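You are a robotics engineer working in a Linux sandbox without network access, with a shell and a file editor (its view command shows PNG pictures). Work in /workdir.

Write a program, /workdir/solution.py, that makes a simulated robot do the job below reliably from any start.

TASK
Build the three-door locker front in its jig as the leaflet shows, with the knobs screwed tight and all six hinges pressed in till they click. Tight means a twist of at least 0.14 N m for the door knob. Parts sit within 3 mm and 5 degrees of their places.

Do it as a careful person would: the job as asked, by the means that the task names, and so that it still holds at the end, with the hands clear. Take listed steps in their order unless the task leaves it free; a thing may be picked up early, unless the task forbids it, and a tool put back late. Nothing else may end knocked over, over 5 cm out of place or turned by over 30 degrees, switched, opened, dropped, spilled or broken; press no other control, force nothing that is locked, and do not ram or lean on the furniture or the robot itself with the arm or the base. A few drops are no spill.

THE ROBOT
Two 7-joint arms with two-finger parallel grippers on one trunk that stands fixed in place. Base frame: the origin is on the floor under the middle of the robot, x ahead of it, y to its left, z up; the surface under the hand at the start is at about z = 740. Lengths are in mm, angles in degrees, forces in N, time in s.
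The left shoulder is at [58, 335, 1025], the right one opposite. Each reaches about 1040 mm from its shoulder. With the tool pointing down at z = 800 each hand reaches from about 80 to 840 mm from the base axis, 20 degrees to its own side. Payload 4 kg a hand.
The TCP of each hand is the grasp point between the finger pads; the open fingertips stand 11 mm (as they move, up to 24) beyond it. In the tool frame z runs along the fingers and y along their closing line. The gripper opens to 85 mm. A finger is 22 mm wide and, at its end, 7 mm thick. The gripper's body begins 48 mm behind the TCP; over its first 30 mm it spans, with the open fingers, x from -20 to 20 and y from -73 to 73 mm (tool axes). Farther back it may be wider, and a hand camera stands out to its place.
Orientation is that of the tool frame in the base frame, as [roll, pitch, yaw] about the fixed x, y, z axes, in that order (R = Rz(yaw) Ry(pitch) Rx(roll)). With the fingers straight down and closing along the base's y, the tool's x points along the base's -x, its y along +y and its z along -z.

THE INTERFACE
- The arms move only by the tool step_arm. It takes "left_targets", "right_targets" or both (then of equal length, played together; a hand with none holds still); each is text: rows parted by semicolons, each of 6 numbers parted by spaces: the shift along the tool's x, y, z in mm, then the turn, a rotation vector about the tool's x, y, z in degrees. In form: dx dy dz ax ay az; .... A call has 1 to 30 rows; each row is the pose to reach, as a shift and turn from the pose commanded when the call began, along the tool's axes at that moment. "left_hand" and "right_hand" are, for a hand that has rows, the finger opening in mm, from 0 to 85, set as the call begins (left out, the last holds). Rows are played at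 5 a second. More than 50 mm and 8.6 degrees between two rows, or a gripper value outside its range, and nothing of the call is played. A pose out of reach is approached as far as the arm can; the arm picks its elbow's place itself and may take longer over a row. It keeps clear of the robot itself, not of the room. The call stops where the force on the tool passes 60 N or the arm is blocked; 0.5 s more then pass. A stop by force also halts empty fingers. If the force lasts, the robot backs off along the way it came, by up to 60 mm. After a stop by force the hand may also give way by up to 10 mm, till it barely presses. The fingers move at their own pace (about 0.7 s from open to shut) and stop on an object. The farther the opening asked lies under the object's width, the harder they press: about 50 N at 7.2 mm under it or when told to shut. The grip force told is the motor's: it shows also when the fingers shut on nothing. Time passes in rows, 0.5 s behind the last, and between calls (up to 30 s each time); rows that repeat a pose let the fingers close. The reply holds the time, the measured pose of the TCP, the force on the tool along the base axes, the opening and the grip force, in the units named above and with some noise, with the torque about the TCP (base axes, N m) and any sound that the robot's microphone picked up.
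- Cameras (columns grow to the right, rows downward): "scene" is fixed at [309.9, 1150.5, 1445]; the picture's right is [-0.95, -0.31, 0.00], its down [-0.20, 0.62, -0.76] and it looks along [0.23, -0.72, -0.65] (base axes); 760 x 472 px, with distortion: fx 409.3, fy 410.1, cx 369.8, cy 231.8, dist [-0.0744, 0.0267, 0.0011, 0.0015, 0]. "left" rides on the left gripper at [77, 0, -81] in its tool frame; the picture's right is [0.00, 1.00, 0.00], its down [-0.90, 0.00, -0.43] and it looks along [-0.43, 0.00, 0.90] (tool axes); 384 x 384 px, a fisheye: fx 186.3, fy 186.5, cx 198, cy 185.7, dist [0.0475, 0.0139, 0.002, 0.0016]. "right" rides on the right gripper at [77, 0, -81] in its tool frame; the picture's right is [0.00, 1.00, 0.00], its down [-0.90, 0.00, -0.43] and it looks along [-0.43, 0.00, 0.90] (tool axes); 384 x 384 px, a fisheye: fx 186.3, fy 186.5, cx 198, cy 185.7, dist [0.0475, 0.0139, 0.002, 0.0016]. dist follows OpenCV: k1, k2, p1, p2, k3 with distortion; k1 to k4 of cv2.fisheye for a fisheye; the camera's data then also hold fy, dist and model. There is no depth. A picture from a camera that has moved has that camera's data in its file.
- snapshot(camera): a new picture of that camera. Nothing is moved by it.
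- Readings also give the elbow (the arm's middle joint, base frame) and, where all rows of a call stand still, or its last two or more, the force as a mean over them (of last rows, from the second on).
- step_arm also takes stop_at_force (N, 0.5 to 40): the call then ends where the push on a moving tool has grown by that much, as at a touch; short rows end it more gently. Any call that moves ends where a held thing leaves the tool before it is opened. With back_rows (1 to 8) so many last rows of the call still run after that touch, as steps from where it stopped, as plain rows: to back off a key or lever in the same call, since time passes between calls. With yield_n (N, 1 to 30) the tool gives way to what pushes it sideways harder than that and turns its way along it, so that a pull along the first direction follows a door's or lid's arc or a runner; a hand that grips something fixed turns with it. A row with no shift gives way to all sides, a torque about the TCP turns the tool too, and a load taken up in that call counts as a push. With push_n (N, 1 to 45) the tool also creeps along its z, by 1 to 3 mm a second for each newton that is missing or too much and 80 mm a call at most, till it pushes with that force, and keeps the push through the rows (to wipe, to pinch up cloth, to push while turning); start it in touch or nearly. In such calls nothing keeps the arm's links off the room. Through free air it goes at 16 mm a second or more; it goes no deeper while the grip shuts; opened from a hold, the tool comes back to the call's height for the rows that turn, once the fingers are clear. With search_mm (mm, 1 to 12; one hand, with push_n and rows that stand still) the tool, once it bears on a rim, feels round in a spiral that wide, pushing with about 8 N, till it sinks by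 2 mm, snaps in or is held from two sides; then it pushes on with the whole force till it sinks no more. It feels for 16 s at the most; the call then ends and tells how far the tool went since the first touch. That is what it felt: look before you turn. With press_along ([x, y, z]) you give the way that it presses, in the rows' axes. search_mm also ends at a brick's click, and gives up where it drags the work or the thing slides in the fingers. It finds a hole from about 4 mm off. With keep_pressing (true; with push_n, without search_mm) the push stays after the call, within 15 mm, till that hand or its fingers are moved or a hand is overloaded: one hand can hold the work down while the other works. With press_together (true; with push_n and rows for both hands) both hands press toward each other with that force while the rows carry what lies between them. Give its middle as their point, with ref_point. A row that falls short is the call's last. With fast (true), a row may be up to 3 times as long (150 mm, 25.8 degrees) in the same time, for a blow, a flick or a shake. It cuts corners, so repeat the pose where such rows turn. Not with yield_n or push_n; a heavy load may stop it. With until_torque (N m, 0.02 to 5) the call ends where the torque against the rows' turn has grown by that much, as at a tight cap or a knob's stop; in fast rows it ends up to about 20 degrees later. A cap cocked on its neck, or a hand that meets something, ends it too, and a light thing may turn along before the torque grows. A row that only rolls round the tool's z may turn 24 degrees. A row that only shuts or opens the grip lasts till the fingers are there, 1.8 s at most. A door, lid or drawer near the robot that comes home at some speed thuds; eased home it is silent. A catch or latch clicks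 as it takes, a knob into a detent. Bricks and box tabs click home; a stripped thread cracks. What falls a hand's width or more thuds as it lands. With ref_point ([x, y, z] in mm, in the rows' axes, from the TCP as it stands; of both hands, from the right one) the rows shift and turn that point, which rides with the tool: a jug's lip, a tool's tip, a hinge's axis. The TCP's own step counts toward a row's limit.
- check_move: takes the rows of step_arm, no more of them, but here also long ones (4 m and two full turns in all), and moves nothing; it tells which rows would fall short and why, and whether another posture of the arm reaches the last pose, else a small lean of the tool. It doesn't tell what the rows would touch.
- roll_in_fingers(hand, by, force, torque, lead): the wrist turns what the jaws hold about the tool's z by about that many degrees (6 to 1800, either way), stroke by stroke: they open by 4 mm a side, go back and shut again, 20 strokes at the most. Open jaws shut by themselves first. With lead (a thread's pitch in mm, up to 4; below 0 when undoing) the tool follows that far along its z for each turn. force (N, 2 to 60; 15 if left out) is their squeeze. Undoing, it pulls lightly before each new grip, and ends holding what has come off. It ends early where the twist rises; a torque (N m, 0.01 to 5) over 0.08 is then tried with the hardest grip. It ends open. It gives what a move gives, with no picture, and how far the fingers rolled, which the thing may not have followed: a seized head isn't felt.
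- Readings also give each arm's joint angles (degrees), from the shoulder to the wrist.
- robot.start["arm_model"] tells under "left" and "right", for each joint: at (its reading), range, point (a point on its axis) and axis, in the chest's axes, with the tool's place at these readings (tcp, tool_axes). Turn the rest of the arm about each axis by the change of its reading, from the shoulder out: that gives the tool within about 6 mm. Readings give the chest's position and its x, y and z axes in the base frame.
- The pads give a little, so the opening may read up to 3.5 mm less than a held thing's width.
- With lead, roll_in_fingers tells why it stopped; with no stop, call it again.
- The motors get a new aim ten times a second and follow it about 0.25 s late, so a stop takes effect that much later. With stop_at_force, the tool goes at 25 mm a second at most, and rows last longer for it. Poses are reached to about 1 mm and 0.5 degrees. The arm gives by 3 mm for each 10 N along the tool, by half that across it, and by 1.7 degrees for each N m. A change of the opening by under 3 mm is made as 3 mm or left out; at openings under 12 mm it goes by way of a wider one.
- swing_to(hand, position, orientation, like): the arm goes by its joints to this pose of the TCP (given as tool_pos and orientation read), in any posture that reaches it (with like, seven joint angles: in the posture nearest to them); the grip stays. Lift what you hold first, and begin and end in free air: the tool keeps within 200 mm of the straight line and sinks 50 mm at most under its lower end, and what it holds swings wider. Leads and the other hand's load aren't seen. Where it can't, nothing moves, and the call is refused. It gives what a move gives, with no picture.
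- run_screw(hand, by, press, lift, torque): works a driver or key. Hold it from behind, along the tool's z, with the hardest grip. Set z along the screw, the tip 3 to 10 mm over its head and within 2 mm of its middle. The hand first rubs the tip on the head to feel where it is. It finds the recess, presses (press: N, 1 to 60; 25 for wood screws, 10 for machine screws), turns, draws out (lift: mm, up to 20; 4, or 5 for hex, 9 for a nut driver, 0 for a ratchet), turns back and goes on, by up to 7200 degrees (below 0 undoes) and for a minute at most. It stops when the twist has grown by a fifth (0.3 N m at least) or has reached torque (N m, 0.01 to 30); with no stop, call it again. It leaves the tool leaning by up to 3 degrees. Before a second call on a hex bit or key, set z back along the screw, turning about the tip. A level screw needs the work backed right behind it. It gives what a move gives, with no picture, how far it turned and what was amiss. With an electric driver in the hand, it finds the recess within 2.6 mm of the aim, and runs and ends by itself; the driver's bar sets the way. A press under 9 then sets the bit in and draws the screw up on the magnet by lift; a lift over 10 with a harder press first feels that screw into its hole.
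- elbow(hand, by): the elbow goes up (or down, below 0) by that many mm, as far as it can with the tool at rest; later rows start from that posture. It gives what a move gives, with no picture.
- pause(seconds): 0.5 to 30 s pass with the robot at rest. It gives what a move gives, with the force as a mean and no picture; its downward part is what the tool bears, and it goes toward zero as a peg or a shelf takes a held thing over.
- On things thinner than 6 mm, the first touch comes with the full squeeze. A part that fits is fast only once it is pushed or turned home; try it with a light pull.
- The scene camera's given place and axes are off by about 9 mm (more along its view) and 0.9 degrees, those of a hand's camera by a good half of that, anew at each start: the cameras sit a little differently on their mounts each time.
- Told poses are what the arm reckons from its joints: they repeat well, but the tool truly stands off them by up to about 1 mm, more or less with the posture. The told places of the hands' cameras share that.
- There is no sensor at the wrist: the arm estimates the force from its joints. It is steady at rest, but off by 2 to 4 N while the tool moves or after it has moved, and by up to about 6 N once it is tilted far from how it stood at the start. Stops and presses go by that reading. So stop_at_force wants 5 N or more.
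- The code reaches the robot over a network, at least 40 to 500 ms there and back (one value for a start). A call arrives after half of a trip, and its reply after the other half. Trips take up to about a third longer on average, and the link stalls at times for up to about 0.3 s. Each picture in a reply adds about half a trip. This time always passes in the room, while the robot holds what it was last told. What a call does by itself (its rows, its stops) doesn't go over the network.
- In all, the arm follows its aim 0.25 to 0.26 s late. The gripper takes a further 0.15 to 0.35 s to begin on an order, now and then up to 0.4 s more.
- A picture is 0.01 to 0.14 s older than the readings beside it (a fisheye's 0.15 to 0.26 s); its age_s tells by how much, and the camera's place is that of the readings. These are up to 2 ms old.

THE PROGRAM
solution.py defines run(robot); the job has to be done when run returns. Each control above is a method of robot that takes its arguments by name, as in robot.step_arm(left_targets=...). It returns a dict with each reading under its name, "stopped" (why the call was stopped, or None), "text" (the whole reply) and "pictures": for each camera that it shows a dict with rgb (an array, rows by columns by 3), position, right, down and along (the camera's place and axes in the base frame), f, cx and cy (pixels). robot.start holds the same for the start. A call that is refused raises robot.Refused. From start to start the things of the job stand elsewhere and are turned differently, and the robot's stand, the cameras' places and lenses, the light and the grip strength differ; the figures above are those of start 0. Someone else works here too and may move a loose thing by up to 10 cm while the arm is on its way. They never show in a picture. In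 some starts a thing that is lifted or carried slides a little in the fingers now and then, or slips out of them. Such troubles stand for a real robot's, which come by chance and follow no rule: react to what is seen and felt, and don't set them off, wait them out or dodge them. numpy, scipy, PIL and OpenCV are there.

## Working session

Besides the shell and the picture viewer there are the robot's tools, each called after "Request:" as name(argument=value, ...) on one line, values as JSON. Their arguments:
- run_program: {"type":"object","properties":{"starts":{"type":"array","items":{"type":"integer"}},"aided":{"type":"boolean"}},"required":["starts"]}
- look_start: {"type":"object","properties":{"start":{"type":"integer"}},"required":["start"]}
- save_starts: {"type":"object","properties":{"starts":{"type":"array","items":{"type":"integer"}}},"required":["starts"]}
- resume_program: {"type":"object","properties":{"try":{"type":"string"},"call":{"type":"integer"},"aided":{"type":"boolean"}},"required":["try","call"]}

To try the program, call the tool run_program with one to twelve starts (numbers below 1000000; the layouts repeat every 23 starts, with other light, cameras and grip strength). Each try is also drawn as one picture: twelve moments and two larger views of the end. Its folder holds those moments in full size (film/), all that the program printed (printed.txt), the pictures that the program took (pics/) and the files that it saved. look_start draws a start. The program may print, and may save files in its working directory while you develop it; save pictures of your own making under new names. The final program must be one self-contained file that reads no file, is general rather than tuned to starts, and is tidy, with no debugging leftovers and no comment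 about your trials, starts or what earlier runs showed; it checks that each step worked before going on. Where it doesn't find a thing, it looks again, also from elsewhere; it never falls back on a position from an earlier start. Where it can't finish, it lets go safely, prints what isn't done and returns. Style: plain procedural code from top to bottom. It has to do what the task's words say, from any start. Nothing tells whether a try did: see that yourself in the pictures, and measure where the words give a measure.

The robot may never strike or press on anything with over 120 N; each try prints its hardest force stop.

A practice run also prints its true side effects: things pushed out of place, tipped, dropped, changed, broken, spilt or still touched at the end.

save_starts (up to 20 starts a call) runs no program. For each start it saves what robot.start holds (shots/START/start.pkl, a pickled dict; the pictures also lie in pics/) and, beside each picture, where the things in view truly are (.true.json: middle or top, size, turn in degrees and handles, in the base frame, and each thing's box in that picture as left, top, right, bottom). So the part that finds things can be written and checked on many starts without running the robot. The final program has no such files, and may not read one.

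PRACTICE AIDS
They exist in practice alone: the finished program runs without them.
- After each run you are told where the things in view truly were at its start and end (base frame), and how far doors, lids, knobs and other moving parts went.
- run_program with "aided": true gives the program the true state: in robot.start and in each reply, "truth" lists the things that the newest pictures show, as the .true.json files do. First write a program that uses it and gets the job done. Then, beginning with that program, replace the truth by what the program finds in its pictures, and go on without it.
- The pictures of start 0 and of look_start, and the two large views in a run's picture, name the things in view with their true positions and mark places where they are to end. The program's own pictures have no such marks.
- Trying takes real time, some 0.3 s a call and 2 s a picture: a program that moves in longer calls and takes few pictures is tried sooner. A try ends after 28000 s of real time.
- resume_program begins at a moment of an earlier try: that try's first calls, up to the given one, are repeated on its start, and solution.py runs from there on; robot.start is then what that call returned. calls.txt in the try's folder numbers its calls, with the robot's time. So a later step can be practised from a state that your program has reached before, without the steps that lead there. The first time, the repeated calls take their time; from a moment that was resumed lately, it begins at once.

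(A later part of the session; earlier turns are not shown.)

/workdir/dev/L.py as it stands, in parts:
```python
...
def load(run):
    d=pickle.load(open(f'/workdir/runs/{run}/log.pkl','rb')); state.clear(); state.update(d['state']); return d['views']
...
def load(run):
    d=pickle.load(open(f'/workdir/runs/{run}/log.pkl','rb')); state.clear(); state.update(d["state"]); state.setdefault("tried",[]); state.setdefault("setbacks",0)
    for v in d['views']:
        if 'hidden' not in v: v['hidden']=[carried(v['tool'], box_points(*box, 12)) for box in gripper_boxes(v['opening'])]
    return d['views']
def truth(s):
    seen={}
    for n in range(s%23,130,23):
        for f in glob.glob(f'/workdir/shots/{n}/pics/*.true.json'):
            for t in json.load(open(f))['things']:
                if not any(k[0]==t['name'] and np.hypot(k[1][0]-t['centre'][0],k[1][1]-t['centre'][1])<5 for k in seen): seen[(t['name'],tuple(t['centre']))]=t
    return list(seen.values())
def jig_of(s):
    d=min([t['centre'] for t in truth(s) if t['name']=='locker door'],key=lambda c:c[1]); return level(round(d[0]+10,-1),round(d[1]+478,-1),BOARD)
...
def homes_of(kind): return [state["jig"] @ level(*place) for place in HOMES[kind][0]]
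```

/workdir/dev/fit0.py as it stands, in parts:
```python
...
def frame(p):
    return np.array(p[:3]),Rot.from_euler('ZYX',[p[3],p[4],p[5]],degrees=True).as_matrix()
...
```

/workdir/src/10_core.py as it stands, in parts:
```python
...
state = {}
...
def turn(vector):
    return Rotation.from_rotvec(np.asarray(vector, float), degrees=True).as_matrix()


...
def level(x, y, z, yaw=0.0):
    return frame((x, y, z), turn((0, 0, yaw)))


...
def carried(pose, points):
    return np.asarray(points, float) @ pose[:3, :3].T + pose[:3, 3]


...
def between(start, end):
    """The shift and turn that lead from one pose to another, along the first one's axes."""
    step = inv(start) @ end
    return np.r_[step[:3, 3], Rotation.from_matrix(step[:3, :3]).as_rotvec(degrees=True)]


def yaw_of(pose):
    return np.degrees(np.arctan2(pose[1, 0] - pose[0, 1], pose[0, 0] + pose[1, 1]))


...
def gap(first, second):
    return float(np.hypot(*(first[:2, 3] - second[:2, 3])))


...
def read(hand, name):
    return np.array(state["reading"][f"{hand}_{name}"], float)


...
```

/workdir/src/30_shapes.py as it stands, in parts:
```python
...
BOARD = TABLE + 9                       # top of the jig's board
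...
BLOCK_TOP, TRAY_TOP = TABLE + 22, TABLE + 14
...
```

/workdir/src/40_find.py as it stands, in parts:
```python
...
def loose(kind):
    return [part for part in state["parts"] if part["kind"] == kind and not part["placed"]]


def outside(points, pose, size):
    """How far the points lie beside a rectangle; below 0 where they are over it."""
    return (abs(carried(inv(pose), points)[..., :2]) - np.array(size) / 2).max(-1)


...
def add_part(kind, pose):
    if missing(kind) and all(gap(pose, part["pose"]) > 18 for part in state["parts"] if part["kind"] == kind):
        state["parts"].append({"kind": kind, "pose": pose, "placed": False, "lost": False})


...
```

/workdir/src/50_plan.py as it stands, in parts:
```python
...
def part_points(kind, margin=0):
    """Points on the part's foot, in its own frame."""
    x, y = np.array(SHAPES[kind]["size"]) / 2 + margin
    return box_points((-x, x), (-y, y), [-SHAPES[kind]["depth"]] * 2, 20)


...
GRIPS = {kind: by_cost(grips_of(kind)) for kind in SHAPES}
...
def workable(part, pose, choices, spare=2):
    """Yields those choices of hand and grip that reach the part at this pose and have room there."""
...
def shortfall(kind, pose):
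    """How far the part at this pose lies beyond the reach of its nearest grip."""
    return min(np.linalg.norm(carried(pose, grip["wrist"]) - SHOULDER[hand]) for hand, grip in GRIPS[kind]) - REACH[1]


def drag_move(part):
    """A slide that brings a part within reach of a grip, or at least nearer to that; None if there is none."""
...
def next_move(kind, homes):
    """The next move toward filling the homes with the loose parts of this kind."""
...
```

View /workdir/runs/029_start477/film.png

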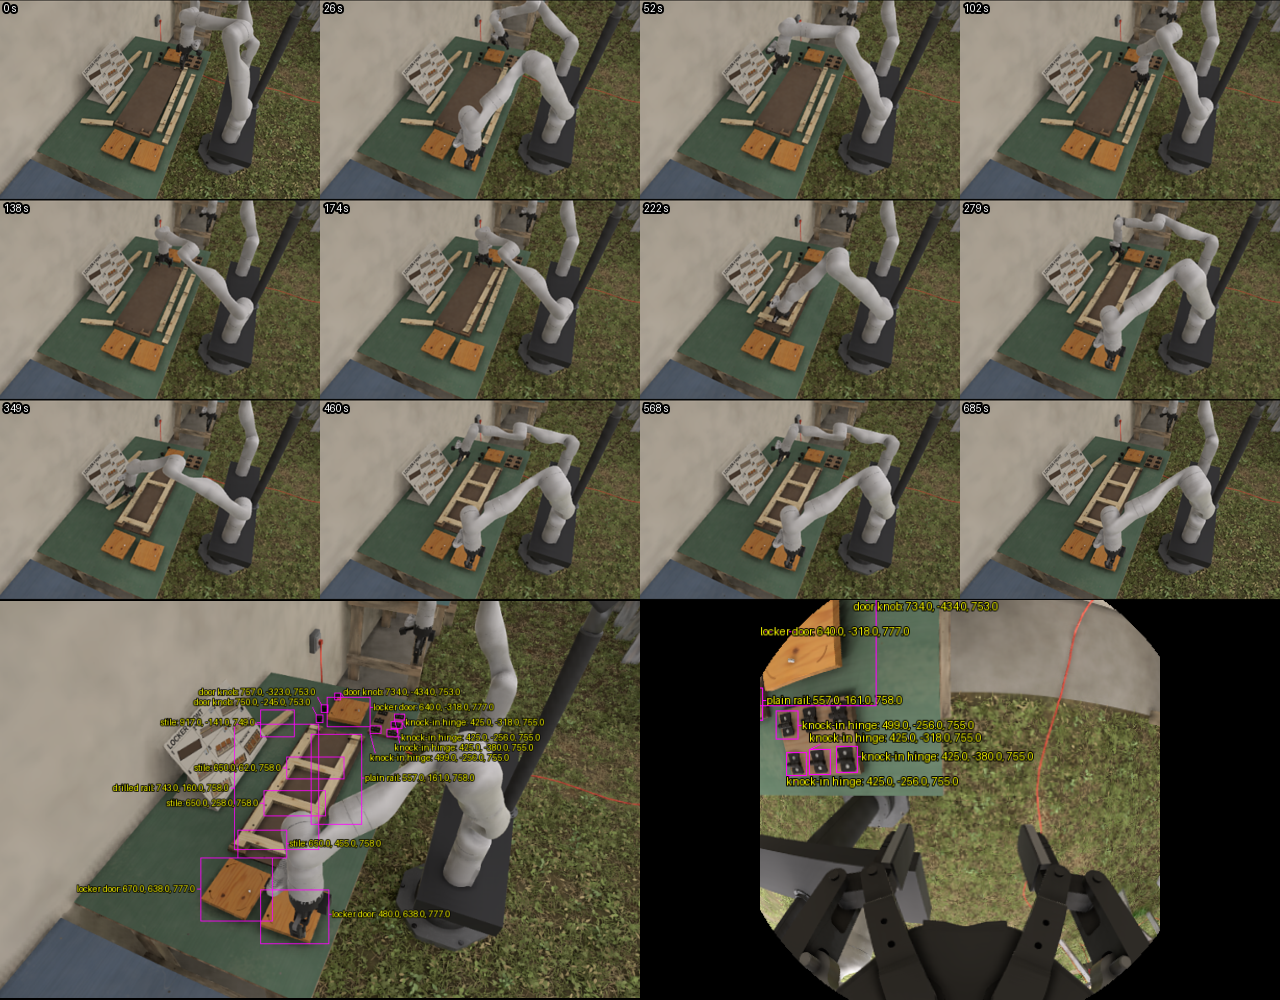

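View /workdir/runs/029_start472/film.png

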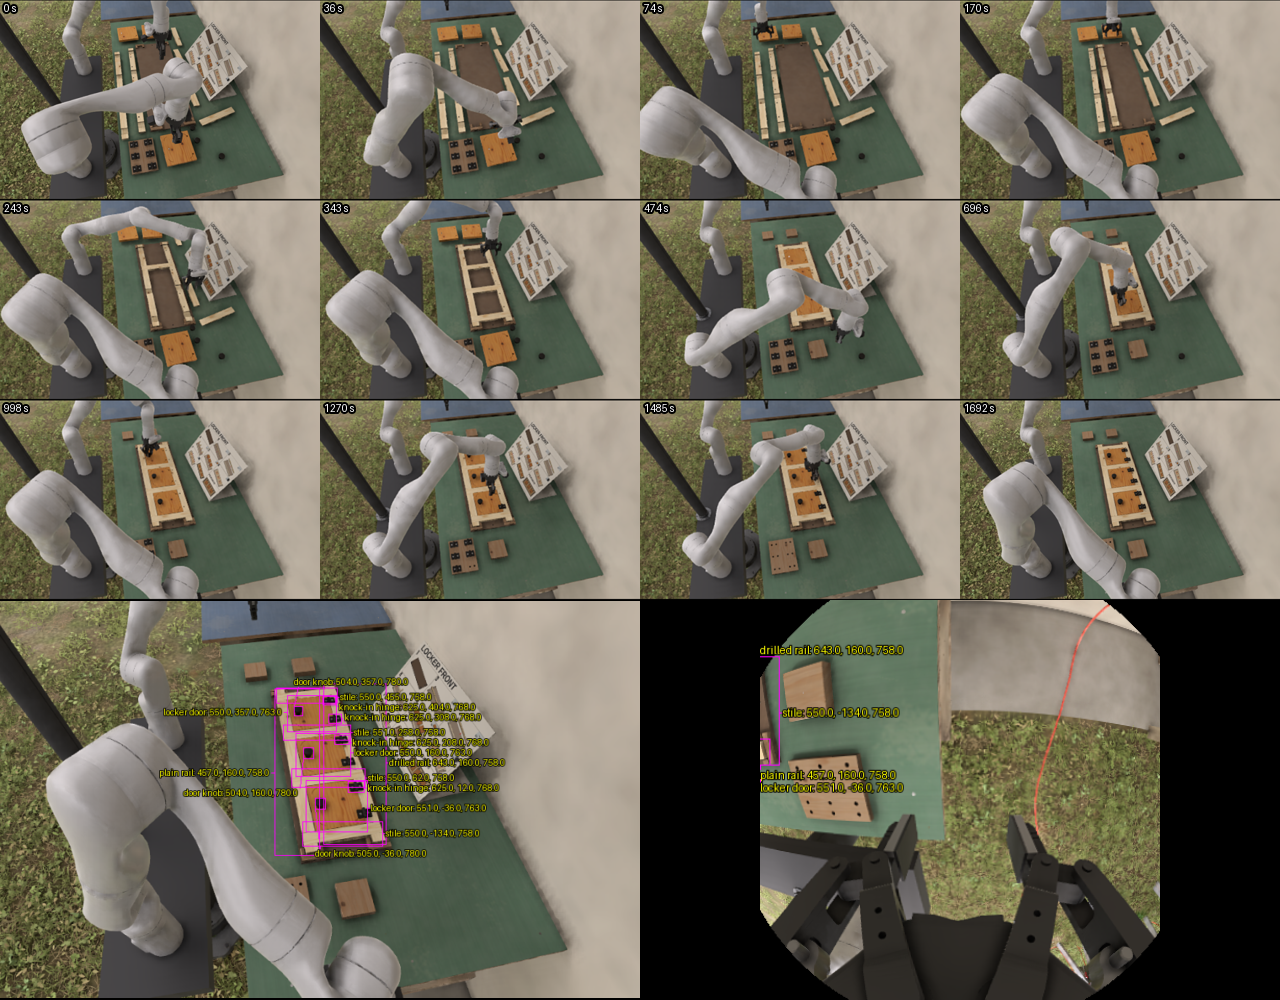

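```bash
cd /workdir; head -c 1500 runs/029_start472/calls.txt; echo; wc runs/029_start472/calls.txt; awk '{print substr($0,1,230)}' runs/029_start472/calls.txt | sed -n 455,505p; cat dev/L.py; cat src/30_shapes.py
```

```text
1 5.0 s step_arm
2 6.5 s step_arm
3 11.6 s step_arm
4 13.2 s step_arm
5 13.4 s snapshot
6 16.0 s step_arm
7 16.3 s snapshot
8 20.1 s step_arm
9 20.3 s snapshot
10 22.3 s step_arm
11 22.5 s snapshot
12 25.3 s step_arm
13 25.6 s snapshot
14 28.2 s step_arm
15 28.4 s snapshot
16 30.2 s step_arm
17 30.4 s snapshot
18 34.1 s step_arm
19 34.3 s snapshot
20 36.3 s step_arm
21 36.5 s snapshot
22 38.7 s step_arm
23 42.7 s step_arm
24 47.0 s step_arm
25 47.2 s snapshot
26 49.9 s step_arm
27 50.1 s snapshot
28 53.5 s step_arm
29 53.7 s snapshot
30 56.1 s step_arm
31 56.3 s snapshot
32 60.2 s step_arm
33 60.5 s snapshot
34 62.5 s step_arm
35 62.7 s snapshot
36 65.5 s step_arm
37 65.8 s snapshot
38 68.5 s step_arm
39 68.7 s snapshot
40 70.6 s step_arm
41 70.8 s snapshot
42 74.4 s step_arm
43 74.6 s snapshot
44 76.7 s step_arm
45 76.9 s snapshot
46 79.2 s step_arm
47 98.3 s step_arm
48 101.4 s step_arm
49 101.6 s snapshot
50 103.7 s step_arm
51 103.9 s snapshot
52 105.9 s step_arm
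53 106.3 s snapshot
54 113.3 s step_arm
55 117.4 s step_arm
56 117.6 s snapshot
57 122.1 s step_arm
58 122.3 s snapshot
59 125.6 s step_arm
60 125.8 s snapshot
61 127.5 s step_arm
62 130.0 s step_arm
63 131.5 s step_arm
64 133.4 s step_arm
65 134.6 s step_arm
66 134.8 s snapshot
67 137.4 s step_arm
68 138.5 s step_arm
69 138.7 s snapshot
70 140.0 s step_arm
71 142.5 s step_arm
72 160.0 s step_arm
73 162.3 s step_arm
74 163.7 s step_arm
75 164.8 s step_arm
76 166.7 s step_arm
77 166.9 s snapshot
78 170.1 s step_ar
  593  2372 12704 runs/029_start472/calls.txt
455 1457.8 s step_arm
456 1461.7 s step_arm
457 1467.3 s step_arm
458 1467.5 s snapshot
459 1471.5 s step_arm
460 1471.7 s snapshot
461 1473.3 s step_arm
462 1475.8 s step_arm
463 1477.8 s step_arm
464 1479.8 s step_arm
465 1485.3 s step_arm
466 1486.5 s step_arm
467 1486.7 s snapshot
468 1487.9 s step_arm
469 1490.0 s step_arm
470 1491.6 s step_arm
471 1492.9 s step_arm
472 1494.6 s step_arm
473 1494.8 s snapshot
474 1500.3 s step_arm
475 1505.8 s step_arm
476 1508.6 s step_arm
477 1511.4 s step_arm
478 1512.7 s step_arm
479 1514.0 s step_arm
480 1515.7 s step_arm
481 1517.4 s step_arm
482 1522.0 s step_arm
483 1523.1 s step_arm
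484 1527.0 s step_arm
485 1527.2 s snapshot
486 1529.8 s step_arm
487 1530.0 s snapshot
488 1532.0 s step_arm
489 1532.2 s snapshot
490 1534.3 s step_arm
491 1534.5 s snapshot
492 1538.5 s step_arm
493 1538.7 s snapshot
494 1541.6 s step_arm
495 1541.8 s snapshot
496 1544.4 s step_arm
497 1544.6 s snapshot
498 1546.5 s step_arm
499 1546.8 s snapshot
500 1548.6 s step_arm
501 1548.8 s snapshot
502 1553.1 s step_arm
503 1553.3 s snapshot
504 1555.8 s step_arm
505 1556.0 s snapshot
import sys,pickle,json,glob,numpy as np,cv2
sys.path.insert(0,'/workdir/dev')
from geo import mont
src=''.join(open(f).read() for f in sorted(glob.glob('/workdir/src/[0-9]*.py')))
exec(compile(src,'all.py','exec'))
np.set_printoptions(suppress=True,precision=2,linewidth=200)
def load(run):
    d=pickle.load(open(f'/workdir/runs/{run}/log.pkl','rb')); state.clear(); state.update(d['state']); return d['views']
def topim(view,x,y,z,w,h,res):
    "up=+x right=-y"
    u,v=np.meshgrid(np.arange(int(w/res))*res,np.arange(int(h/res))*res)
    P=np.stack([x+h/2-v,y+w/2-u,0*u+z],-1); m=pixels(view,P).astype(np.float32)
    return cv2.remap(view['rgb'],m[...,0],m[...,1],cv2.INTER_CUBIC)[:,:,::-1].copy()
def mosaic(views,area,z,cell):
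    pts=grid_points(area,z,cell); tot=0;W=1e-12
    for view in views:
        where=pixels(view,pts); ray=camera_of(view)[:3,3]-pts
        w=((sample(clear_pixels(view),where)>0.99)*(ray[...,2]/np.linalg.norm(ray,axis=-1))**16)[...,None]
        tot=tot+w*sample(view['rgb'],where);W=W+w
    return np.clip(tot/W,0,255).astype(np.uint8)[::-1,::-1,::-1].copy()
def load(run):
    d=pickle.load(open(f'/workdir/runs/{run}/log.pkl','rb')); state.clear(); state.update(d["state"]); state.setdefault("tried",[]); state.setdefault("setbacks",0)
    for v in d['views']:
        if 'hidden' not in v: v['hidden']=[carried(v['tool'], box_points(*box, 12)) for box in gripper_boxes(v['opening'])]
    return d['views']
def truth(s):
    seen={}
    for n in range(s%23,130,23):
        for f in glob.glob(f'/workdir/shots/{n}/pics/*.true.json'):
            for t in json.load(open(f))['things']:
                if not any(k[0]==t['name'] and np.hypot(k[1][0]-t['centre'][0],k[1][1]-t['centre'][1])<5 for k in seen): seen[(t['name'],tuple(t['centre']))]=t
    return list(seen.values())
def jig_of(s):
    d=min([t['centre'] for t in truth(s) if t['name']=='locker door'],key=lambda c:c[1]); return level(round(d[0]+10,-1),round(d[1]+478,-1),BOARD)
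def draw(view,shape,pose,scale=3,im=None,col=(0,255,255)):
    if im is None:
        im=cv2.resize(view['rgb'][:,:,::-1],None,fx=scale,fy=scale,interpolation=cv2.INTER_CUBIC)
        m=cv2.resize(clear_pixels(view),None,fx=scale,fy=scale,interpolation=cv2.INTER_NEAREST); cv2.drawContours(im,cv2.findContours(m,cv2.RETR_LIST,cv2.CHAIN_APPROX_NONE)[0],-1,(255,0,0),1)
    if shape is not None:
        for p in pixels(view,carried(pose,shape['outline'][:,:3])): cv2.circle(im,tuple(int(round(v)) for v in (p+0.5)*scale-0.5),1,col,-1)
    return im
def note(*a): print(*a)
def homes_of(kind): return [state["jig"] @ level(*place) for place in HOMES[kind][0]]


# --------------------------------------------------------------------------------------- parts

BOARD = TABLE + 9                       # top of the jig's board
FRAME_TOP = BOARD + 18
BLOCK_TOP, TRAY_TOP = TABLE + 22, TABLE + 14
BENCH = (-288, 462, -685, 685)          # the bench top around the jig's middle
RAIL_X = 93                             # the rails' middles, to both sides of the jig's middle
NOTCHES = (-294, -98, 98, 294)
BAYS = (-196, 0, 196)
HINGE_Y = (-48, 48)                     # from a door's middle
RAIL_HOLE_X, DOOR_HOLE_X, STUD_X = -7, 62.7, -45.5

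RAIL_ENDS = np.r_[-337, [y + side for y in NOTCHES for side in (-18.3, 18.3)], 337].reshape(-1, 2)
RAIL_EDGES = np.vstack([box_edges((-18, 18), y) for y in RAIL_ENDS])
RAIL_HOLES = round_edges([(RAIL_HOLE_X, bay + y) for bay in BAYS for y in HINGE_Y], 3.8, -1)
DOOR_EDGES = box_edges((-73.5, 73.5), (-78.5, 78.5))
DOOR_HOLES = round_edges([(DOOR_HOLE_X, y) for y in HINGE_Y], 3.8, -1)
JIG_EDGES = box_edges((-127.5, 127.5), (-355, 355))
HINGE_EDGES = box_edges((-21, 21), (-15, 15), -1)

# depth and rise reach from a part's frame down to its foot and up to its top; turns are the yaws
# at which it fits alike; mix weighs red, green and blue so that its edges stand out.
PINE = dict(colour="pale", mix=(0.5, 0.3, 0.2), faint=0.015, depth=18, rise=0)
BLACK = dict(colour="black", mix=(0.2, 0.6, 0.2), faint=0.006)
SHAPES = {
    "door": dict(colour="orange", mix=(1, 0, -0.6), faint=0.012, depth=18, rise=0, size=(147, 157), count=3,
                 mix_aloft=(1, -0.6, -0.9), turns=(0,), outline=np.vstack([DOOR_EDGES, DOOR_HOLES])),
    "drilled rail": dict(PINE, size=(36, 674), count=1, turns=(0,), outline=np.vstack([RAIL_EDGES, RAIL_HOLES])),
    "plain rail": dict(PINE, size=(36, 674), count=1, turns=(0, 180), outline=RAIL_EDGES),
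    "stile": dict(PINE, size=(36, 222), count=4, turns=(0, 180), outline=box_edges((-18, 18), (-111, 111))),
    "hinge": dict(BLACK, depth=11, rise=8, size=(42, 32), count=6, turns=(0, 180), outline=np.vstack([
        HINGE_EDGES[(abs(HINGE_EDGES[:, 0]) > 9) & (np.hypot(*HINGE_EDGES[:, :2].T) < 23.5)],
        round_edges([(-11.5, 0), (11.5, 0)], 3.5, 1)])),
    "knob": dict(BLACK, depth=20, rise=6, size=(30, 30), count=3, turns=range(0, 360, 30),
                 outline=round_edges([(0, 0)], 15, -1, 36)),
}
JIG = dict(mix=(1, -1, 0), faint=0.003, size=(255, 710),
           outline=JIG_EDGES[(abs(JIG_EDGES[:, 1]) < 300) | (abs(JIG_EDGES[:, 0]) < 55)])
NOTCH_EDGES = np.vstack([box_edges((-18, 18), y) for y in ((-42, -18.3), (18.3, 42))])
NOTCH_EDGES[abs(NOTCH_EDGES[:, 1]) < 19, 7] = 2
NOTCH = dict(PINE, outline=NOTCH_EDGES[abs(NOTCH_EDGES[:, 1]) < 41])
HOLE = dict(mix=(0.7, 0.3, 0), faint=0.015, outline=round_edges([(0, 0)], 3.8, -1, 20))
BARE_DOOR = dict(SHAPES["door"], outline=DOOR_EDGES)
LEAFLET_FOOT = dict(mix=(1, -0.7, 0), faint=0.01,
                    outline=np.array([[0, y, 0, -1, 0, 0, 1, 2] for y in range(-190, 191, 5)]))


def aloft(shape):
    """The shape as it stands out best over the pine frame."""
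    return dict(shape, mix=shape.get("mix_aloft", shape["mix"]))


def rings(*sections, x=0.0):
    """Points on level circles, each given by its radius and its height."""
    return np.array([(x + r * a, r * b, z) for r, z in sections for a, b in heading(np.arange(0, 360, 24)).T])


# The small parts as convex pieces from the foot up, black (1) or bright (0), and the turns from
# upright in which they come to rest after a fall.
PIECES = {
    "knob": [(rings((9.5, -20), (7, -3)), 1), (rings((15, -3), (15, 5), (11, 6)), 1)],
    "hinge": [*[(rings((2.5, -11), (3.3, -9), (3.3, -2), x=x), 0) for x in (-11.5, 11.5)],
              (np.vstack([box_points((-x, x), (-y, y), (-2, 0), 50) for x, y in ((21, 13), (19, 15))]), 1),
              *[(rings((3.3, 0), x=x), 0) for x in (-11.5, 11.5)],
              (rings((4, -16), (4, 16))[:, (0, 2, 1)] + 4 * UP, 1)],
}
RESTS = {"knob": ((0, 0, 0), (0, 72, 0), (0, 180, 0)),
         "hinge": ((0, 0, 0), (33, 0, 0), (88, 0, 0), (0, 160, 0), (0, 180, 0))}
```

```bash
cd /workdir; for f in runs/*/log.pkl; do r=$(basename $(dirname $f)); n=${r##*start}; echo -n "$r(L$((n%23))) "; done; echo; cat dev/chkplan.py; sed -n 1,118p src/40_find.py; du -sh runs
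```

```text
010_start0(L0) 010_start1(L1) 010_start10(L10) 010_start11(L11) 010_start2(L2) 010_start3(L3) 010_start4(L4) 010_start5(L5) 010_start6(L6) 010_start7(L7) 010_start8(L8) 010_start9(L9) 011_start0(L0) 012_start0(L0) 013_start0(L0) 014_start0(L0) 014_start9(L9) 015_start0(L0) 015_start9(L9) 016_start0(L0) 017_start11(L11) 018_start0(L0) 024_start21(L21) 025_start19(L19) 027_start10(L10) 027_start13(L13) 027_start18(L18) 027_start2(L2) 027_start7(L7) 027_start8(L8) 
exec(open('/workdir/dev/L.py').read())
import time,os
note=lambda *a:None
for run in sys.argv[1:]:
    s=int(run.split('start')[1]); f=f'/workdir/dev/stock{s}.pkl'
    if not os.path.exists(f):
        V=load(run); sv=V[:20]; state.update(jig=jig_of(s),parts=[],fixtures=[]); state['cast']={h:np.zeros(2) for h in HANDS}
        for h in HANDS: balance_white([v for v in sv if v['hand']==h][:2])
        take_stock(sv); pickle.dump({k:state[k] for k in ('jig','parts','fixtures','leaflet')},open(f,'wb'))
    state.clear(); state.update(pickle.load(open(f,'rb')),tried=[]); t0=time.time(); out=[]
    for kind in ("plain rail","drilled rail","stile","door","knob","hinge"):
        homes=homes_of(kind); o=kind[:5]+':'
        while homes and len(o)<90:
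            try: m=next_move(kind,homes)
            except Trouble: o+=f' FAIL{len(homes)}'; break
            o+=f" {m['hand'][0].upper()}{m['grip']['cost']:.0f}"+({'relay':'>'+m['part']['kind'][0],'drag':f"~{gap(m['part']['pose'],m['target']):.0f}",'fit':''}[m['how']])
            m['part']['pose']=m['target']
            if m['how']=='fit': m['part']['placed']=True; homes=[h for h in homes if gap(h,m['target'])>5]
        out.append(o)
    print(s,' | '.join(out),round(time.time()-t0))


# ------------------------------------------------------------------------------ finding things
# A solid is the pose of a top face and its size; it fills all the room below that face.

def solids(without=None):
    """The bench, the trunk, the jig with its pockets, the other fixtures and the parts."""
    found = [(level(0, 0, TABLE), (9000, 9000)), (level(0, 0, 1300), (290, 600))]
    if "jig" in state:
        found.append((state["jig"], JIG["size"]))
        found += [(state["jig"] @ level(x, y, 11), (69, 38)) for x in (-RAIL_X, RAIL_X) for y in (-336, 336)]
    found += state["fixtures"]
    for part in state["parts"]:
        if part is not without:
            shape = SHAPES[part["kind"]]
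            top = (part["pose"] @ level(0, 0, shape["rise"]), shape["size"])
            found.append((frame(part["pose"][:3, 3] + 20 * UP), (46, 46)) if tumbled(part) else top)
            if part["kind"] == "door":
                found.append((part["pose"] @ level(STUD_X, 0, 11), (12, 12)))
    return found


def tumbled(part):
    return part["kind"] in PIECES and tilt_of(part["pose"]) > 8


def loose(kind):
    return [part for part in state["parts"] if part["kind"] == kind and not part["placed"]]


def outside(points, pose, size):
    """How far the points lie beside a rectangle; below 0 where they are over it."""
    return (abs(carried(inv(pose), points)[..., :2]) - np.array(size) / 2).max(-1)


def clearance(points, obstacles):
    frames = np.linalg.inv([pose for pose, _ in obstacles])
    local = points @ frames[:, :3, :3].transpose(0, 2, 1) + frames[:, None, :3, 3]
    beside = abs(local[..., :2]) - np.array([size for _, size in obstacles])[:, None] / 2
    return float(np.maximum(beside.max(-1), local[..., 2]).min())


def without_small_parts(views, but=None):
    """The views with the known knobs and hinges masked."""
    pieces = [carried(part["pose"], points) for part in state["parts"] if part is not but
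              for points, _ in PIECES.get(part["kind"], ())]
    return [dict(view, hidden=view["hidden"] + pieces) for view in views]


def bench_grid(z):
    x, y = state["jig"][:2, 3]
    return grid_points(np.array(BENCH) + (x, x, y, y), z, 3)


def steepest(views, pose):
    """The views that show this place, the closest and steepest first."""
    def slant(view):
        ray = camera_of(view)[:3, 3] - pose[:3, 3]
        return np.hypot(*ray[:2]) / ray[2] + np.linalg.norm(ray) / 400

    showing = [view for view in views if sample(clear_pixels(view), pixels(view, pose[None, None, :3, 3])) > 0]
    return sorted(showing, key=slant)


def floor_under(pose, without=None):
    return max(float(top[2, 3]) for top, size in solids(without)
               if top[2, 3] < FRAME_TOP + 5 and tilt_of(top) < 10 and outside(pose[:3, 3], top, size) < 0)


def resting_heights(kind, pose, without=None):
    """The heights at which a part may lie flat here: a door also on a block, a hinge also in holes."""
    floor = floor_under(pose, without)
    heights = [floor + SHAPES[kind]["depth"]] + [floor + 2] * (kind == "hinge" and floor > BOARD)
    return [BLOCK_TOP + 18] * (kind == "door" and floor == TABLE) + sorted(heights, key=lambda z: abs(z - pose[2, 3]))


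def uncovered(kind, pose):
    """The shape with only so much of its outline as no leaning door lies over."""
    outline = SHAPES[kind]["outline"]
    for door in loose("door") if kind != "door" else ():
        if tilt_of(door["pose"]) > 2:
            outline = outline[outside(carried(pose, outline[:, :3]), door["pose"], SHAPES["door"]["size"]) > 6]
    return dict(SHAPES[kind], outline=outline)


def measure(views, kind, pose, heights):
    """Fits a part that lies flat at one of the heights, or else a wooden one that leans on something."""
    shape, best, best_share = uncovered(kind, pose), pose, -1.0
    for z in heights:
        for spans in ((6, 3, 2, 1.5), (14, 7, 3.5, 2, 1.5)):
            flat, share = fit(views, shape, flattened(pose, z), (8, 8, 0, 0, 0, 4 * (kind != "knob")), spans)
            if share > best_share + (0.15 if z != heights[0] else 0):
                best, best_share = flat, share
            if best_share > 0.8:
                return best, best_share
    if kind not in PIECES:
        leaning, share = fit(views, aloft(shape), pose, (10, 10, 15, 8, 8, 4), (12, 7, 3.5, 2, 1.5))
        if share > max(best_share + 0.15, 0.7) and (tilt_of(leaning) > 3.5 or abs(leaning[2, 3] - best[2, 3]) > 4):
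            return leaning, share
    return best, best_share


def recognise(views, kind, rough):
    """Fits a part near a rough pose, whichever way round it lies."""
    guesses = [level(0, 0, 0, yaw) for yaw in {"door": (0, 90, 180, 270), "drilled rail": (0, 180)}.get(kind, (0,))]
    guesses += [level(0, y, 0) for y in (-20, 20) if kind == "stile"]
    return best_of(measure(views, kind, rough @ guess, resting_heights(kind, rough)) for guess in guesses)


def missing(kind):
    return SHAPES[kind]["count"] - sum(part["kind"] == kind for part in state["parts"])


def add_part(kind, pose):
    if missing(kind) and all(gap(pose, part["pose"]) > 18 for part in state["parts"] if part["kind"] == kind):
        state["parts"].append({"kind": kind, "pose": pose, "placed": False, "lost": False})


548M	runs
```

```bash
cd /workdir; ls shots | tr '\n' ' '; ls dev/*.pkl dev/*.py | tr '\n' ' '; python3 - <<'E'
exec(open('/workdir/dev/L.py').read())
for t in truth(17): print(t)
import pickle
for s in range(12):
    d=pickle.load(open(f'/workdir/dev/stock{s}.pkl','rb')); print(s,between(d['jig'],d['leaflet']),[(between(d['jig'],p)[[0,1,2,5]].round(),z) for p,z in d['fixtures']])
E
```

```text
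0 1 10 100 101 102 103 104 105 106 107 108 109 11 110 111 112 113 114 115 116 117 118 119 12 13 14 15 16 17 18 19 2 20 21 22 23 24 3 34 4 46 5 57 6 7 8 9 dev/L.py dev/M7.pkl dev/R.py dev/bundle.py dev/c1.py dev/chkfind.py dev/chkplan.py dev/col.py dev/col2.py dev/common.py dev/crop.py dev/devtail.py dev/e1.py dev/e10.py dev/e11.py dev/e2.py dev/e3.py dev/e4.py dev/e5.py dev/e6.py dev/e7.py dev/e8.py dev/e9.py dev/ed.py dev/final.py dev/fit0.py dev/full.py dev/geo.py dev/h12.pkl dev/joints.py dev/lib0.py dev/mk.py dev/mk2.py dev/mont.py dev/names.py dev/prof.py dev/show.py dev/stock0.pkl dev/stock1.pkl dev/stock10.pkl dev/stock11.pkl dev/stock2.pkl dev/stock3.pkl dev/stock4.pkl dev/stock5.pkl dev/stock6.pkl dev/stock7.pkl dev/stock8.pkl dev/stock9.pkl dev/t0.py dev/t1.py dev/t10.py dev/t11.py dev/t12.py dev/t13.py dev/t14.py dev/t15.py dev/t16.py dev/t17.py dev/t18.py dev/t2.py dev/t20.py dev/t21.py dev/t22.py dev/t23.py dev/t24.py dev/t25.py dev/t26.py dev/t3.py dev/t4.py dev/t5.py dev/t6.py dev/t7.py dev/t8.py dev/t9.py dev/unused.py dev/v1.py dev/v7.py dev/x_drag.py dev/zoom.py {'name': 'plain rail', 'centre': [419.0, 185.0, 749.0], 'size': [674.0, 36.0, 18.0], 'yaw': -90.0, 'tilt': 0, 'foot_top_z': [740.0, 758.0], 'box': [265, 160, 332, 298]}
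{'name': 'drilled rail', 'centre': [491.0, 120.0, 749.0], 'size': [674.0, 36.0, 18.0], 'yaw': -88.0, 'tilt': 0, 'foot_top_z': [740.0, 758.0], 'box': [296, 191, 368, 306]}
{'name': 'stile', 'centre': [890.0, 539.0, 749.0], 'size': [36.0, 222.0, 18.0], 'yaw': -74.0, 'tilt': 0, 'foot_top_z': [740.0, 758.0], 'box': [373, 122, 415, 145]}
{'name': 'stile', 'centre': [855.0, 335.0, 749.0], 'size': [36.0, 222.0, 18.0], 'yaw': -2.0, 'tilt': 0, 'foot_top_z': [740.0, 758.0], 'box': [387, 147, 419, 185]}
{'name': 'stile', 'centre': [973.0, -185.0, 749.0], 'size': [36.0, 222.0, 18.0], 'yaw': -8.0, 'tilt': 0, 'foot_top_z': [740.0, 758.0], 'box': [486, 227, 525, 281]}
{'name': 'stile', 'centre': [845.0, -199.0, 749.0], 'size': [36.0, 222.0, 18.0], 'yaw': 13.0, 'tilt': 0, 'foot_top_z': [740.0, 758.0], 'box': [441, 242, 501, 294]}
{'name': 'locker door', 'centre': [480.0, 638.0, 777.0], 'size': [157.0, 147.0, 29.0], 'yaw': -88.0, 'tilt': 0, 'foot_top_z': [762.0, 791.0], 'box': [253, 122, 302, 155]}
{'name': 'locker door', 'centre': [670.0, 638.0, 777.0], 'size': [157.0, 147.0, 29.0], 'yaw': -93.0, 'tilt': 0, 'foot_top_z': [762.0, 791.0], 'box': [307, 115, 326, 140]}
{'name': 'locker door', 'centre': [640.0, -318.0, 777.0], 'size': [157.0, 147.0, 29.0], 'yaw': -88.0, 'tilt': 0, 'foot_top_z': [762.0, 791.0], 'box': [386, 282, 461, 342]}
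{'name': 'door knob', 'centre': [750.0, -245.0, 753.0], 'size': [30.0, 30.0, 26.0], 'yaw': 21.0, 'tilt': 0, 'foot_top_z': [740.0, 766.0], 'box': [442, 280, 453, 292]}
{'name': 'door knob', 'centre': [766.0, -324.0, 753.0], 'size': [30.0, 30.0, 26.0], 'yaw': -94.0, 'tilt': 0, 'foot_top_z': [740.0, 766.0], 'box': [460, 298, 471, 310]}
{'name': 'door knob', 'centre': [734.0, -434.0, 753.0], 'size': [30.0, 30.0, 26.0], 'yaw': -86.0, 'tilt': 0, 'foot_top_z': [740.0, 766.0], 'box': [467, 330, 479, 343]}
{'name': 'knock-in hinge', 'centre': [425.0, -256.0, 755.0], 'size': [32.0, 42.0, 19.0], 'yaw': -90.0, 'tilt': 0, 'foot_top_z': [745.0, 764.0], 'box': [330, 313, 348, 326]}
{'name': 'knock-in hinge', 'centre': [425.0, -318.0, 755.0], 'size': [32.0, 42.0, 19.0], 'yaw': -90.0, 'tilt': 0, 'foot_top_z': [745.0, 764.0], 'box': [338, 330, 356, 343]}
{'name': 'knock-in hinge', 'centre': [425.0, -380.0, 755.0], 'size': [32.0, 42.0, 19.0], 'yaw': -90.0, 'tilt': 0, 'foot_top_z': [745.0, 764.0], 'box': [346, 348, 365, 362]}
{'name': 'knock-in hinge', 'centre': [499.0, -256.0, 755.0], 'size': [32.0, 42.0, 19.0], 'yaw': -90.0, 'tilt': 0, 'foot_top_z': [745.0, 764.0], 'box': [357, 306, 374, 318]}
0 [247.98  44.    -9.     0.     0.     0.33] [(array([-183., -478.,    5.,    0.]), (126, 164)), (array([321.,  44., 122.,   0.]), (320, 440))]
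1 [250.35 -33.66  -9.     0.     0.    -0.52] [(array([-183., -478.,    5.,    0.]), (126, 164)), (array([324., -34., 122.,  -0.]), (320, 440))]
2 [243.97  25.11  -9.     0.     0.     3.32] [(array([-183., -478.,    5.,    0.]), (126, 164)), (array([317.,  29., 122.,   3.]), (320, 440))]
3 [225.98  25.41  -9.     0.     0.     2.81] [(array([-183., -478.,    5.,    0.]), (126, 164)), (array([299.,  29., 122.,   3.]), (320, 440))]
4 [229.83  71.28  -9.     0.     0.    -0.91] [(array([-183., -478.,    5.,    0.]), (126, 164)), (array([303.,  70., 122.,  -1.]), (320, 440))]
5 [230.26  26.65  -9.     0.     0.    -2.07] [(array([-183., -478.,    5.,    0.]), (126, 164)), (array([303.,  24., 122.,  -2.]), (320, 440))]
6 [228.89 -46.3   -9.     0.     0.     1.35] [(array([-183., -478.,    5.,    0.]), (126, 164)), (array([302., -45., 122.,   1.]), (320, 440))]
7 [239.23 -23.38  -9.     0.     0.     4.72] [(array([-183., -478.,    5.,    0.]), (126, 164)), (array([312., -17., 122.,   4.]), (320, 440))]
8 [218.27   5.68  -9.     0.     0.    -0.47] [(array([-183., -481.,    5.,    0.]), (126, 164)), (array([292.,   5., 122.,  -0.]), (320, 440))]
9 [241.55   1.71  -9.     0.     0.     1.67] [(array([-183., -478.,    5.,    0.]), (126, 164)), (array([315.,   4., 122.,   2.]), (320, 440))]
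10 [249.23 -17.45  -9.     0.     0.    -4.29] [(array([-186., -481.,    5.,    0.]), (126, 164)), (array([322., -23., 122.,  -4.]), (320, 440))]
11 [242.12 -23.89  -9.     0.     0.    -3.55] [(array([-183., -478.,    5.,    0.]), (126, 164)), (array([ 18., 479.,  13., -90.]), (84, 84)), (array([315., -28., 122.,  -3.]), (320, 440))]
```

```bash
cd /workdir; cat > dev/T.py <<'E'
exec(open('/workdir/dev/L.py').read())
import time
note=lambda *a:None
KIND={'locker door':'door','door knob':'knob'}
def truth_state(s,rng=None,leaf=None,noise=0):
    rng=rng or np.random.default_rng(s); jig=jig_of(s); state.clear(); state.update(jig=jig,parts=[],fixtures=[],tried=[],setbacks=0)
    for t in truth(s):
        k=KIND.get(t['name'],t['name']); x,y,_=t['centre']+noise*rng.normal(size=3); yaw=t['yaw']+noise*rng.normal()/2
        if k in('plain rail','drilled rail'): p=level(x,y,758,yaw+90)
        elif k=='stile': p=level(x,y,758,yaw)
        elif k=='door': p=level(x,y,780,yaw+90)
        elif k=='knob': p=level(x,y,760,0)
        else: continue
        add_part(k,p)
    for x in(-225,-151):
        for y in(-416,-478,-540): add_part('hinge',jig@level(x,y,TRAY_TOP+2-BOARD))
    state['fixtures'].append((jig@level(-183,-478,5),(126,164)))
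    for _ in range(200):
        l=leaf if leaf is not None else (rng.uniform(218,252),rng.uniform(-50,75),rng.uniform(-5,5))
        L=jig@level(l[0],l[1],-9,l[2]); face=L@frame(axes=turn((0,-60,0)))@level(150,0,2)
        if leaf is not None or all(outside(carried(p['pose'],part_points('stile')),L@level(80,0,0),(160,420)).min()>4 for p in loose('stile')): break
    state['leaflet']=L; state['fixtures'].append((face,(320,440))); return l
def simulate(kinds,rng=None,slip=0):
    out=[]
    for kind in kinds:
        homes=[h for h in homes_of(kind) if all(gap(h,p['pose'])>5 for p in state['parts'] if p['kind']==kind and p['placed'])]; o=kind[:5]+':'
        while homes and len(o)<120:
            try: m=next_move(kind,homes)
            except Trouble: o+=f' FAIL{len(homes)}'+str([(p['pose'][:2,3].round(),round(yaw_of(p['pose']))) for p in loose(kind)]); break
            o+=f" {m['hand'][0].upper()}{m['grip']['cost']:.0f}"+({'relay':'>'+m['part']['kind'][0],'drag':f"~{gap(m['part']['pose'],m['target']):.0f}",'fit':''}[m['how']])
            m['part']['pose']=m['target']
            if m['how']=='drag' and slip: m['part']['pose']=m['target']@level(*rng.normal(size=2)*slip,0,rng.normal()*slip)
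            if m['how']=='fit': m['part']['placed']=True; homes=[h for h in homes if gap(h,m['target'])>5]
        out.append(o)
    return ' | '.join(out)
E
cat > /tmp/a.py <<'E'
exec(open('/workdir/dev/T.py').read())
for seed in range(6):
    rng=np.random.default_rng(seed); l=truth_state(17,rng); t0=time.time()
    print(np.round(l),simulate(("plain rail","drilled rail","stile"),rng),round(time.time()-t0))
E
python3 /tmp/a.py; ls shots/17 shots/17/pics
```

```text
[228.  34.  -3.] plain: L0 | drill: L14 | stile: L12 R18~29 R61>s L0 L18~23 L61>s L0 R34~63 R20>s R0 15
[245.  70.  -3.] plain: L0 | drill: L14 | stile: L12 R18~29 R61>s L0 L18~23 L61>s L0 R34~63 R20>s R0 16
[235.  28.   0.] plain: L0 | drill: L14 | stile: L12 R18~29 R61>s L0 L18~23 L61>s L0 R34~63 R20>s R0 17
[225.  56.  -3.] plain: L0 | drill: L14 | stile: L12 R18~29 R61>s L0 L18~23 L61>s L0 R34~63 R20>s R0 16
[248.  65.  -3.] plain: L0 | drill: L14 | stile: L12 R18~29 R61>s L0 L18~23 L61>s L0 R34~63 R20>s R0 19
[231.  50.  -3.] plain: L0 | drill: L14 | stile: L12 R18~29 R61>s L0 L18~23 L61>s L0 R34~63 R20>s R0 20
shots/17:
pics
start.pkl

shots/17/pics:
000_left.json
000_left.png
000_left.true.json
000_right.json
000_right.png
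000_right.true.json
000_scene.json
000_scene.png
000_scene.true.json
```

```bash
cd /workdir; cat > /tmp/a.py <<'E'
exec(open('/workdir/dev/T.py').read())
for seed in range(4):
    rng=np.random.default_rng(seed); l=truth_state(17,rng); t0=time.time()
    simulate(("plain rail","drilled rail"))
    st=loose('stile'); H=homes_of('stile')
    for p,h in zip([st[0],st[1],st[3]],H[::-1]): p.update(pose=h,placed=True)
    st[2]['pose']=level(917,-141,758,-14)
    print(np.round(l),shortfall('stile',st[2]['pose']),len(list(workable(st[2],st[2]['pose'],GRIPS['stile']))),simulate(("stile",),rng),round(time.time()-t0))
E
python3 /tmp/a.py; awk '{printf "%s:%s%s ", $1,$2,($4=="snapshot"?"S":"")}' runs/029_start477/calls.txt | fold -w 200 | tail -18
```

```text
[228.  34.  -3.] 25.257033607688186 0 stile: R34~112 R60>s R0 5
[245.  70.  -3.] 25.257033607688186 0 stile: R26~35 R20>s R0 9
[235.  28.   0.] 25.257033607688186 0 stile: FAIL1[(array([ 917., -141.]), -14)] 1
[225.  56.  -3.] 25.257033607688186 0 stile: R26~35 R20>s R0 8
6:51.5 27:51.8S 28:55.1 29:55.4S 30:57.9 31:58.2S 32:62.1 33:62.4S 34:64.5 35:64.8S 36:67.7 37:67.9S 38:70.6 39:70.9S 40:72.8 41:73.1S 42:76.8 43:77.1S 44:79.2 45:79.4S 46:81.8 47:102.0 48:102.2S 49:1
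04.3 50:104.6S 51:106.5 52:106.8S 53:113.6 54:116.8 55:117.0S 56:119.0 57:119.2S 58:121.1 59:121.4S 60:128.2 61:133.2 62:133.4S 63:138.0 64:138.2S 65:141.8 66:142.0S 67:143.8 68:146.3 69:147.9 70:149.
9 71:151.1 72:151.4S 73:153.7 74:154.9 75:155.2S 76:156.5 77:158.6 78:161.3 79:162.7 80:164.0 81:166.0 82:166.2S 83:169.5 84:169.9S 85:174.4 86:174.7S 87:177.9 88:178.2S 89:179.9 90:182.6 91:184.1 92:
186.1 93:187.2 94:187.5S 95:190.8 96:192.0 97:192.2S 98:193.6 99:196.5 100:197.8 101:199.2 102:201.3 103:201.6S 104:205.4 105:205.7S 106:208.7 107:208.9S 108:210.7 109:213.2 110:215.3 111:217.2 112:21
8.4 113:218.7S 114:222.2 115:223.3 116:223.6S 117:224.9 118:228.2 119:230.3 120:231.7 121:234.1 122:234.3S 123:239.3 124:243.8 125:244.0S 126:246.9 127:250.3 128:254.0 129:255.3 130:256.7 131:259.1 13
2:259.4S 133:262.4 134:262.6S 135:265.2 136:265.5S 137:268.0 138:268.3S 139:273.9 140:274.2S 141:275.9 142:278.7 143:280.7 144:282.7 145:283.9 146:284.2S 147:287.9 148:291.7 149:293.1 150:294.5 151:29
9.4 152:304.8 153:305.0S 154:309.0 155:309.2S 156:311.1 157:313.7 158:315.6 159:317.5 160:318.8 161:319.0S 162:323.2 163:324.4 164:324.7S 165:326.0 166:329.4 167:330.8 168:332.1 169:334.1 170:334.4S 1
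71:340.2 172:340.5S 173:342.7 174:345.9 175:349.1 176:350.5 177:351.9 178:354.3 179:354.6S 180:357.5 181:357.7S 182:360.2 183:360.5S 184:363.0 185:363.3S 186:368.3 187:368.5S 188:370.3 189:372.9 190:3
74.7 191:376.7 192:377.9 193:378.1S 194:381.2 195:385.1 196:386.5 197:387.8 198:392.0 199:392.2S 200:396.2 201:396.5S 202:398.2 203:400.8 204:402.9 205:404.9 206:406.1 207:406.3S 208:410.6 209:411.7 2
10:412.0S 211:413.3 212:416.5 213:418.7 214:420.1 215:422.0 216:422.4S 217:430.6 218:435.4 219:435.8S 220:438.1 221:441.4 222:447.5 223:448.8 224:452.1 225:452.3S 226:455.1 227:455.4S 228:457.7 229:45
8.0S 230:460.1 231:460.5S 232:464.2 233:464.5S 234:467.5 235:467.8S 236:470.1 237:470.4S 238:472.5 239:472.8S 240:476.4 241:476.6S 242:479.5 243:479.7S 244:482.1 245:482.4S 246:484.5 247:484.7S 248:48
8.0 249:488.3S 250:491.1 251:491.4S 252:493.7 253:494.0S 254:496.1 255:496.3S 256:499.8 257:500.1S 258:502.9 259:503.2S 260:505.3 261:505.6S 262:507.7 263:507.9S 264:511.7 265:511.9S 266:514.8 267:515
.0S 268:517.1 269:517.4S 270:519.7 271:519.9S 272:523.2 273:523.5S 274:526.5 275:526.8S 276:529.1 277:529.4S 278:531.7 279:531.9S 280:535.6 281:535.9S 282:538.7 283:539.0S 284:541.1 285:541.4S 286:543
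.5 287:543.8S 288:547.6 289:547.9S 290:550.9 291:551.2S 292:553.3 293:553.5S 294:555.6 295:555.9S 296:559.2 297:559.5S 298:562.3 299:562.6S 300:565.1 301:565.4S 302:567.5 303:567.8S 304:571.5 305:571.
8S 306:574.6 307:575.0S 308:577.2 309:577.5S 310:579.6 311:579.9S 312:583.6 313:584.0S 314:586.8 315:587.1S 316:589.2 317:589.4S 318:591.8 319:592.0S 320:595.5 321:595.8S 322:598.6 323:598.9S 324:601.
2 325:601.5S 326:603.8 327:604.0S 328:608.0 329:608.3S 330:611.2 331:611.5S 332:613.8 333:614.1S 334:616.2 335:616.4S 336:620.4 337:620.6S 338:623.7 339:624.0S 340:626.0 341:626.3S 342:628.6 343:628.9
S 344:632.2 345:632.5S 346:635.4 347:635.6S 348:637.9 349:638.2S 350:640.5 351:640.7S 352:644.4 353:644.6S 354:647.4 355:647.7S 356:649.8 357:650.1S 358:652.2 359:652.5S 360:656.3 361:656.6S 362:659.6
 363:660.0S 364:662.0 365:662.3S 366:664.5 367:664.7S 368:668.3 369:668.5S 370:671.3 371:671.6S 372:674.1 373:674.4S 374:676.5 375:676.8S 376:679.9 377:684.8 
```

View /workdir/shots/17/pics/000_scene.png

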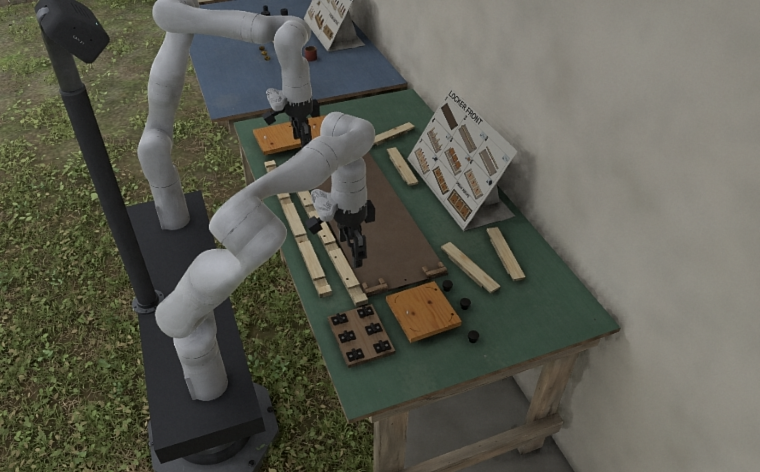

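```bash
cd /workdir; cat > /tmp/a.py <<'E'
exec(open('/workdir/dev/T.py').read())
j=json.load(open('shots/17/pics/000_scene.json'))
K=np.array([[j['f'],0,j['cx']],[0,j['fy'],j['cy']],[0,0,1]]); R=np.array([j['right'],j['down'],j['along']]).T
def at(u,v,z=740):
    p=cv2.undistortPoints(np.array([[[u,v]]],float),K,np.array(j['dist']))[0,0]; d=R@np.r_[p,1]; return j['position']+d*(z-j['position'][2])/d[2]
print(at(463,227),at(408,159),'stile ends',at(492,228,758),at(520,275,758))
for l in [(235,20,0),(240,40,0),(240,60,0),(235,30,-3),(235,30,3)]:
    truth_state(17,leaf=l); simulate(("plain rail","drilled rail"))
    st=loose('stile'); H=homes_of('stile')
    for p,h in zip([st[0],st[1],st[3]],H[::-1]): p.update(pose=h,placed=True)
    for flip in (0,180):
        st[2]['pose']=level(973,-185,758,-8+flip); m=drag_move(st[2]); print(l,flip,m and (m['target'][:2,3],yaw_of(m['target']),m['cost'],m['grip']['pose'][:3,3]))
E
python3 /tmp/a.py
```

```text
[901.1  -38.79 740.  ] [883.75 358.73 740.  ] stile ends [972.44 -91.88 758.  ] [ 949.13 -297.21  758.  ]
(235, 20, 0) 0 (array([ 915.63, -158.85]), np.float64(-41.0), 40.0, array([-13.59, -85.  ,  26.3 ]))
(235, 20, 0) 180 (array([ 915.63, -158.85]), np.float64(139.0), 40.0, array([13.59, 85.  , 26.3 ]))
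(240, 40, 0) 0 (array([ 915.63, -158.85]), np.float64(-41.0), 40.0, array([-13.59, -85.  ,  26.3 ]))
(240, 40, 0) 180 (array([ 915.63, -158.85]), np.float64(139.0), 40.0, array([13.59, 85.  , 26.3 ]))
(240, 60, 0) 0 (array([ 915.63, -158.85]), np.float64(-41.0), 40.0, array([-13.59, -85.  ,  26.3 ]))
(240, 60, 0) 180 (array([ 915.63, -158.85]), np.float64(139.0), 40.0, array([13.59, 85.  , 26.3 ]))
(235, 30, -3) 0 (array([ 915.63, -158.85]), np.float64(-41.0), 40.0, array([-13.59, -85.  ,  26.3 ]))
(235, 30, -3) 180 (array([ 915.63, -158.85]), np.float64(139.0), 40.0, array([13.59, 85.  , 26.3 ]))
(235, 30, 3) 0 (array([ 915.63, -158.85]), np.float64(-41.0), 40.0, array([-13.59, -85.  ,  26.3 ]))
(235, 30, 3) 180 (array([ 915.63, -158.85]), np.float64(139.0), 40.0, array([13.59, 85.  , 26.3 ]))
```

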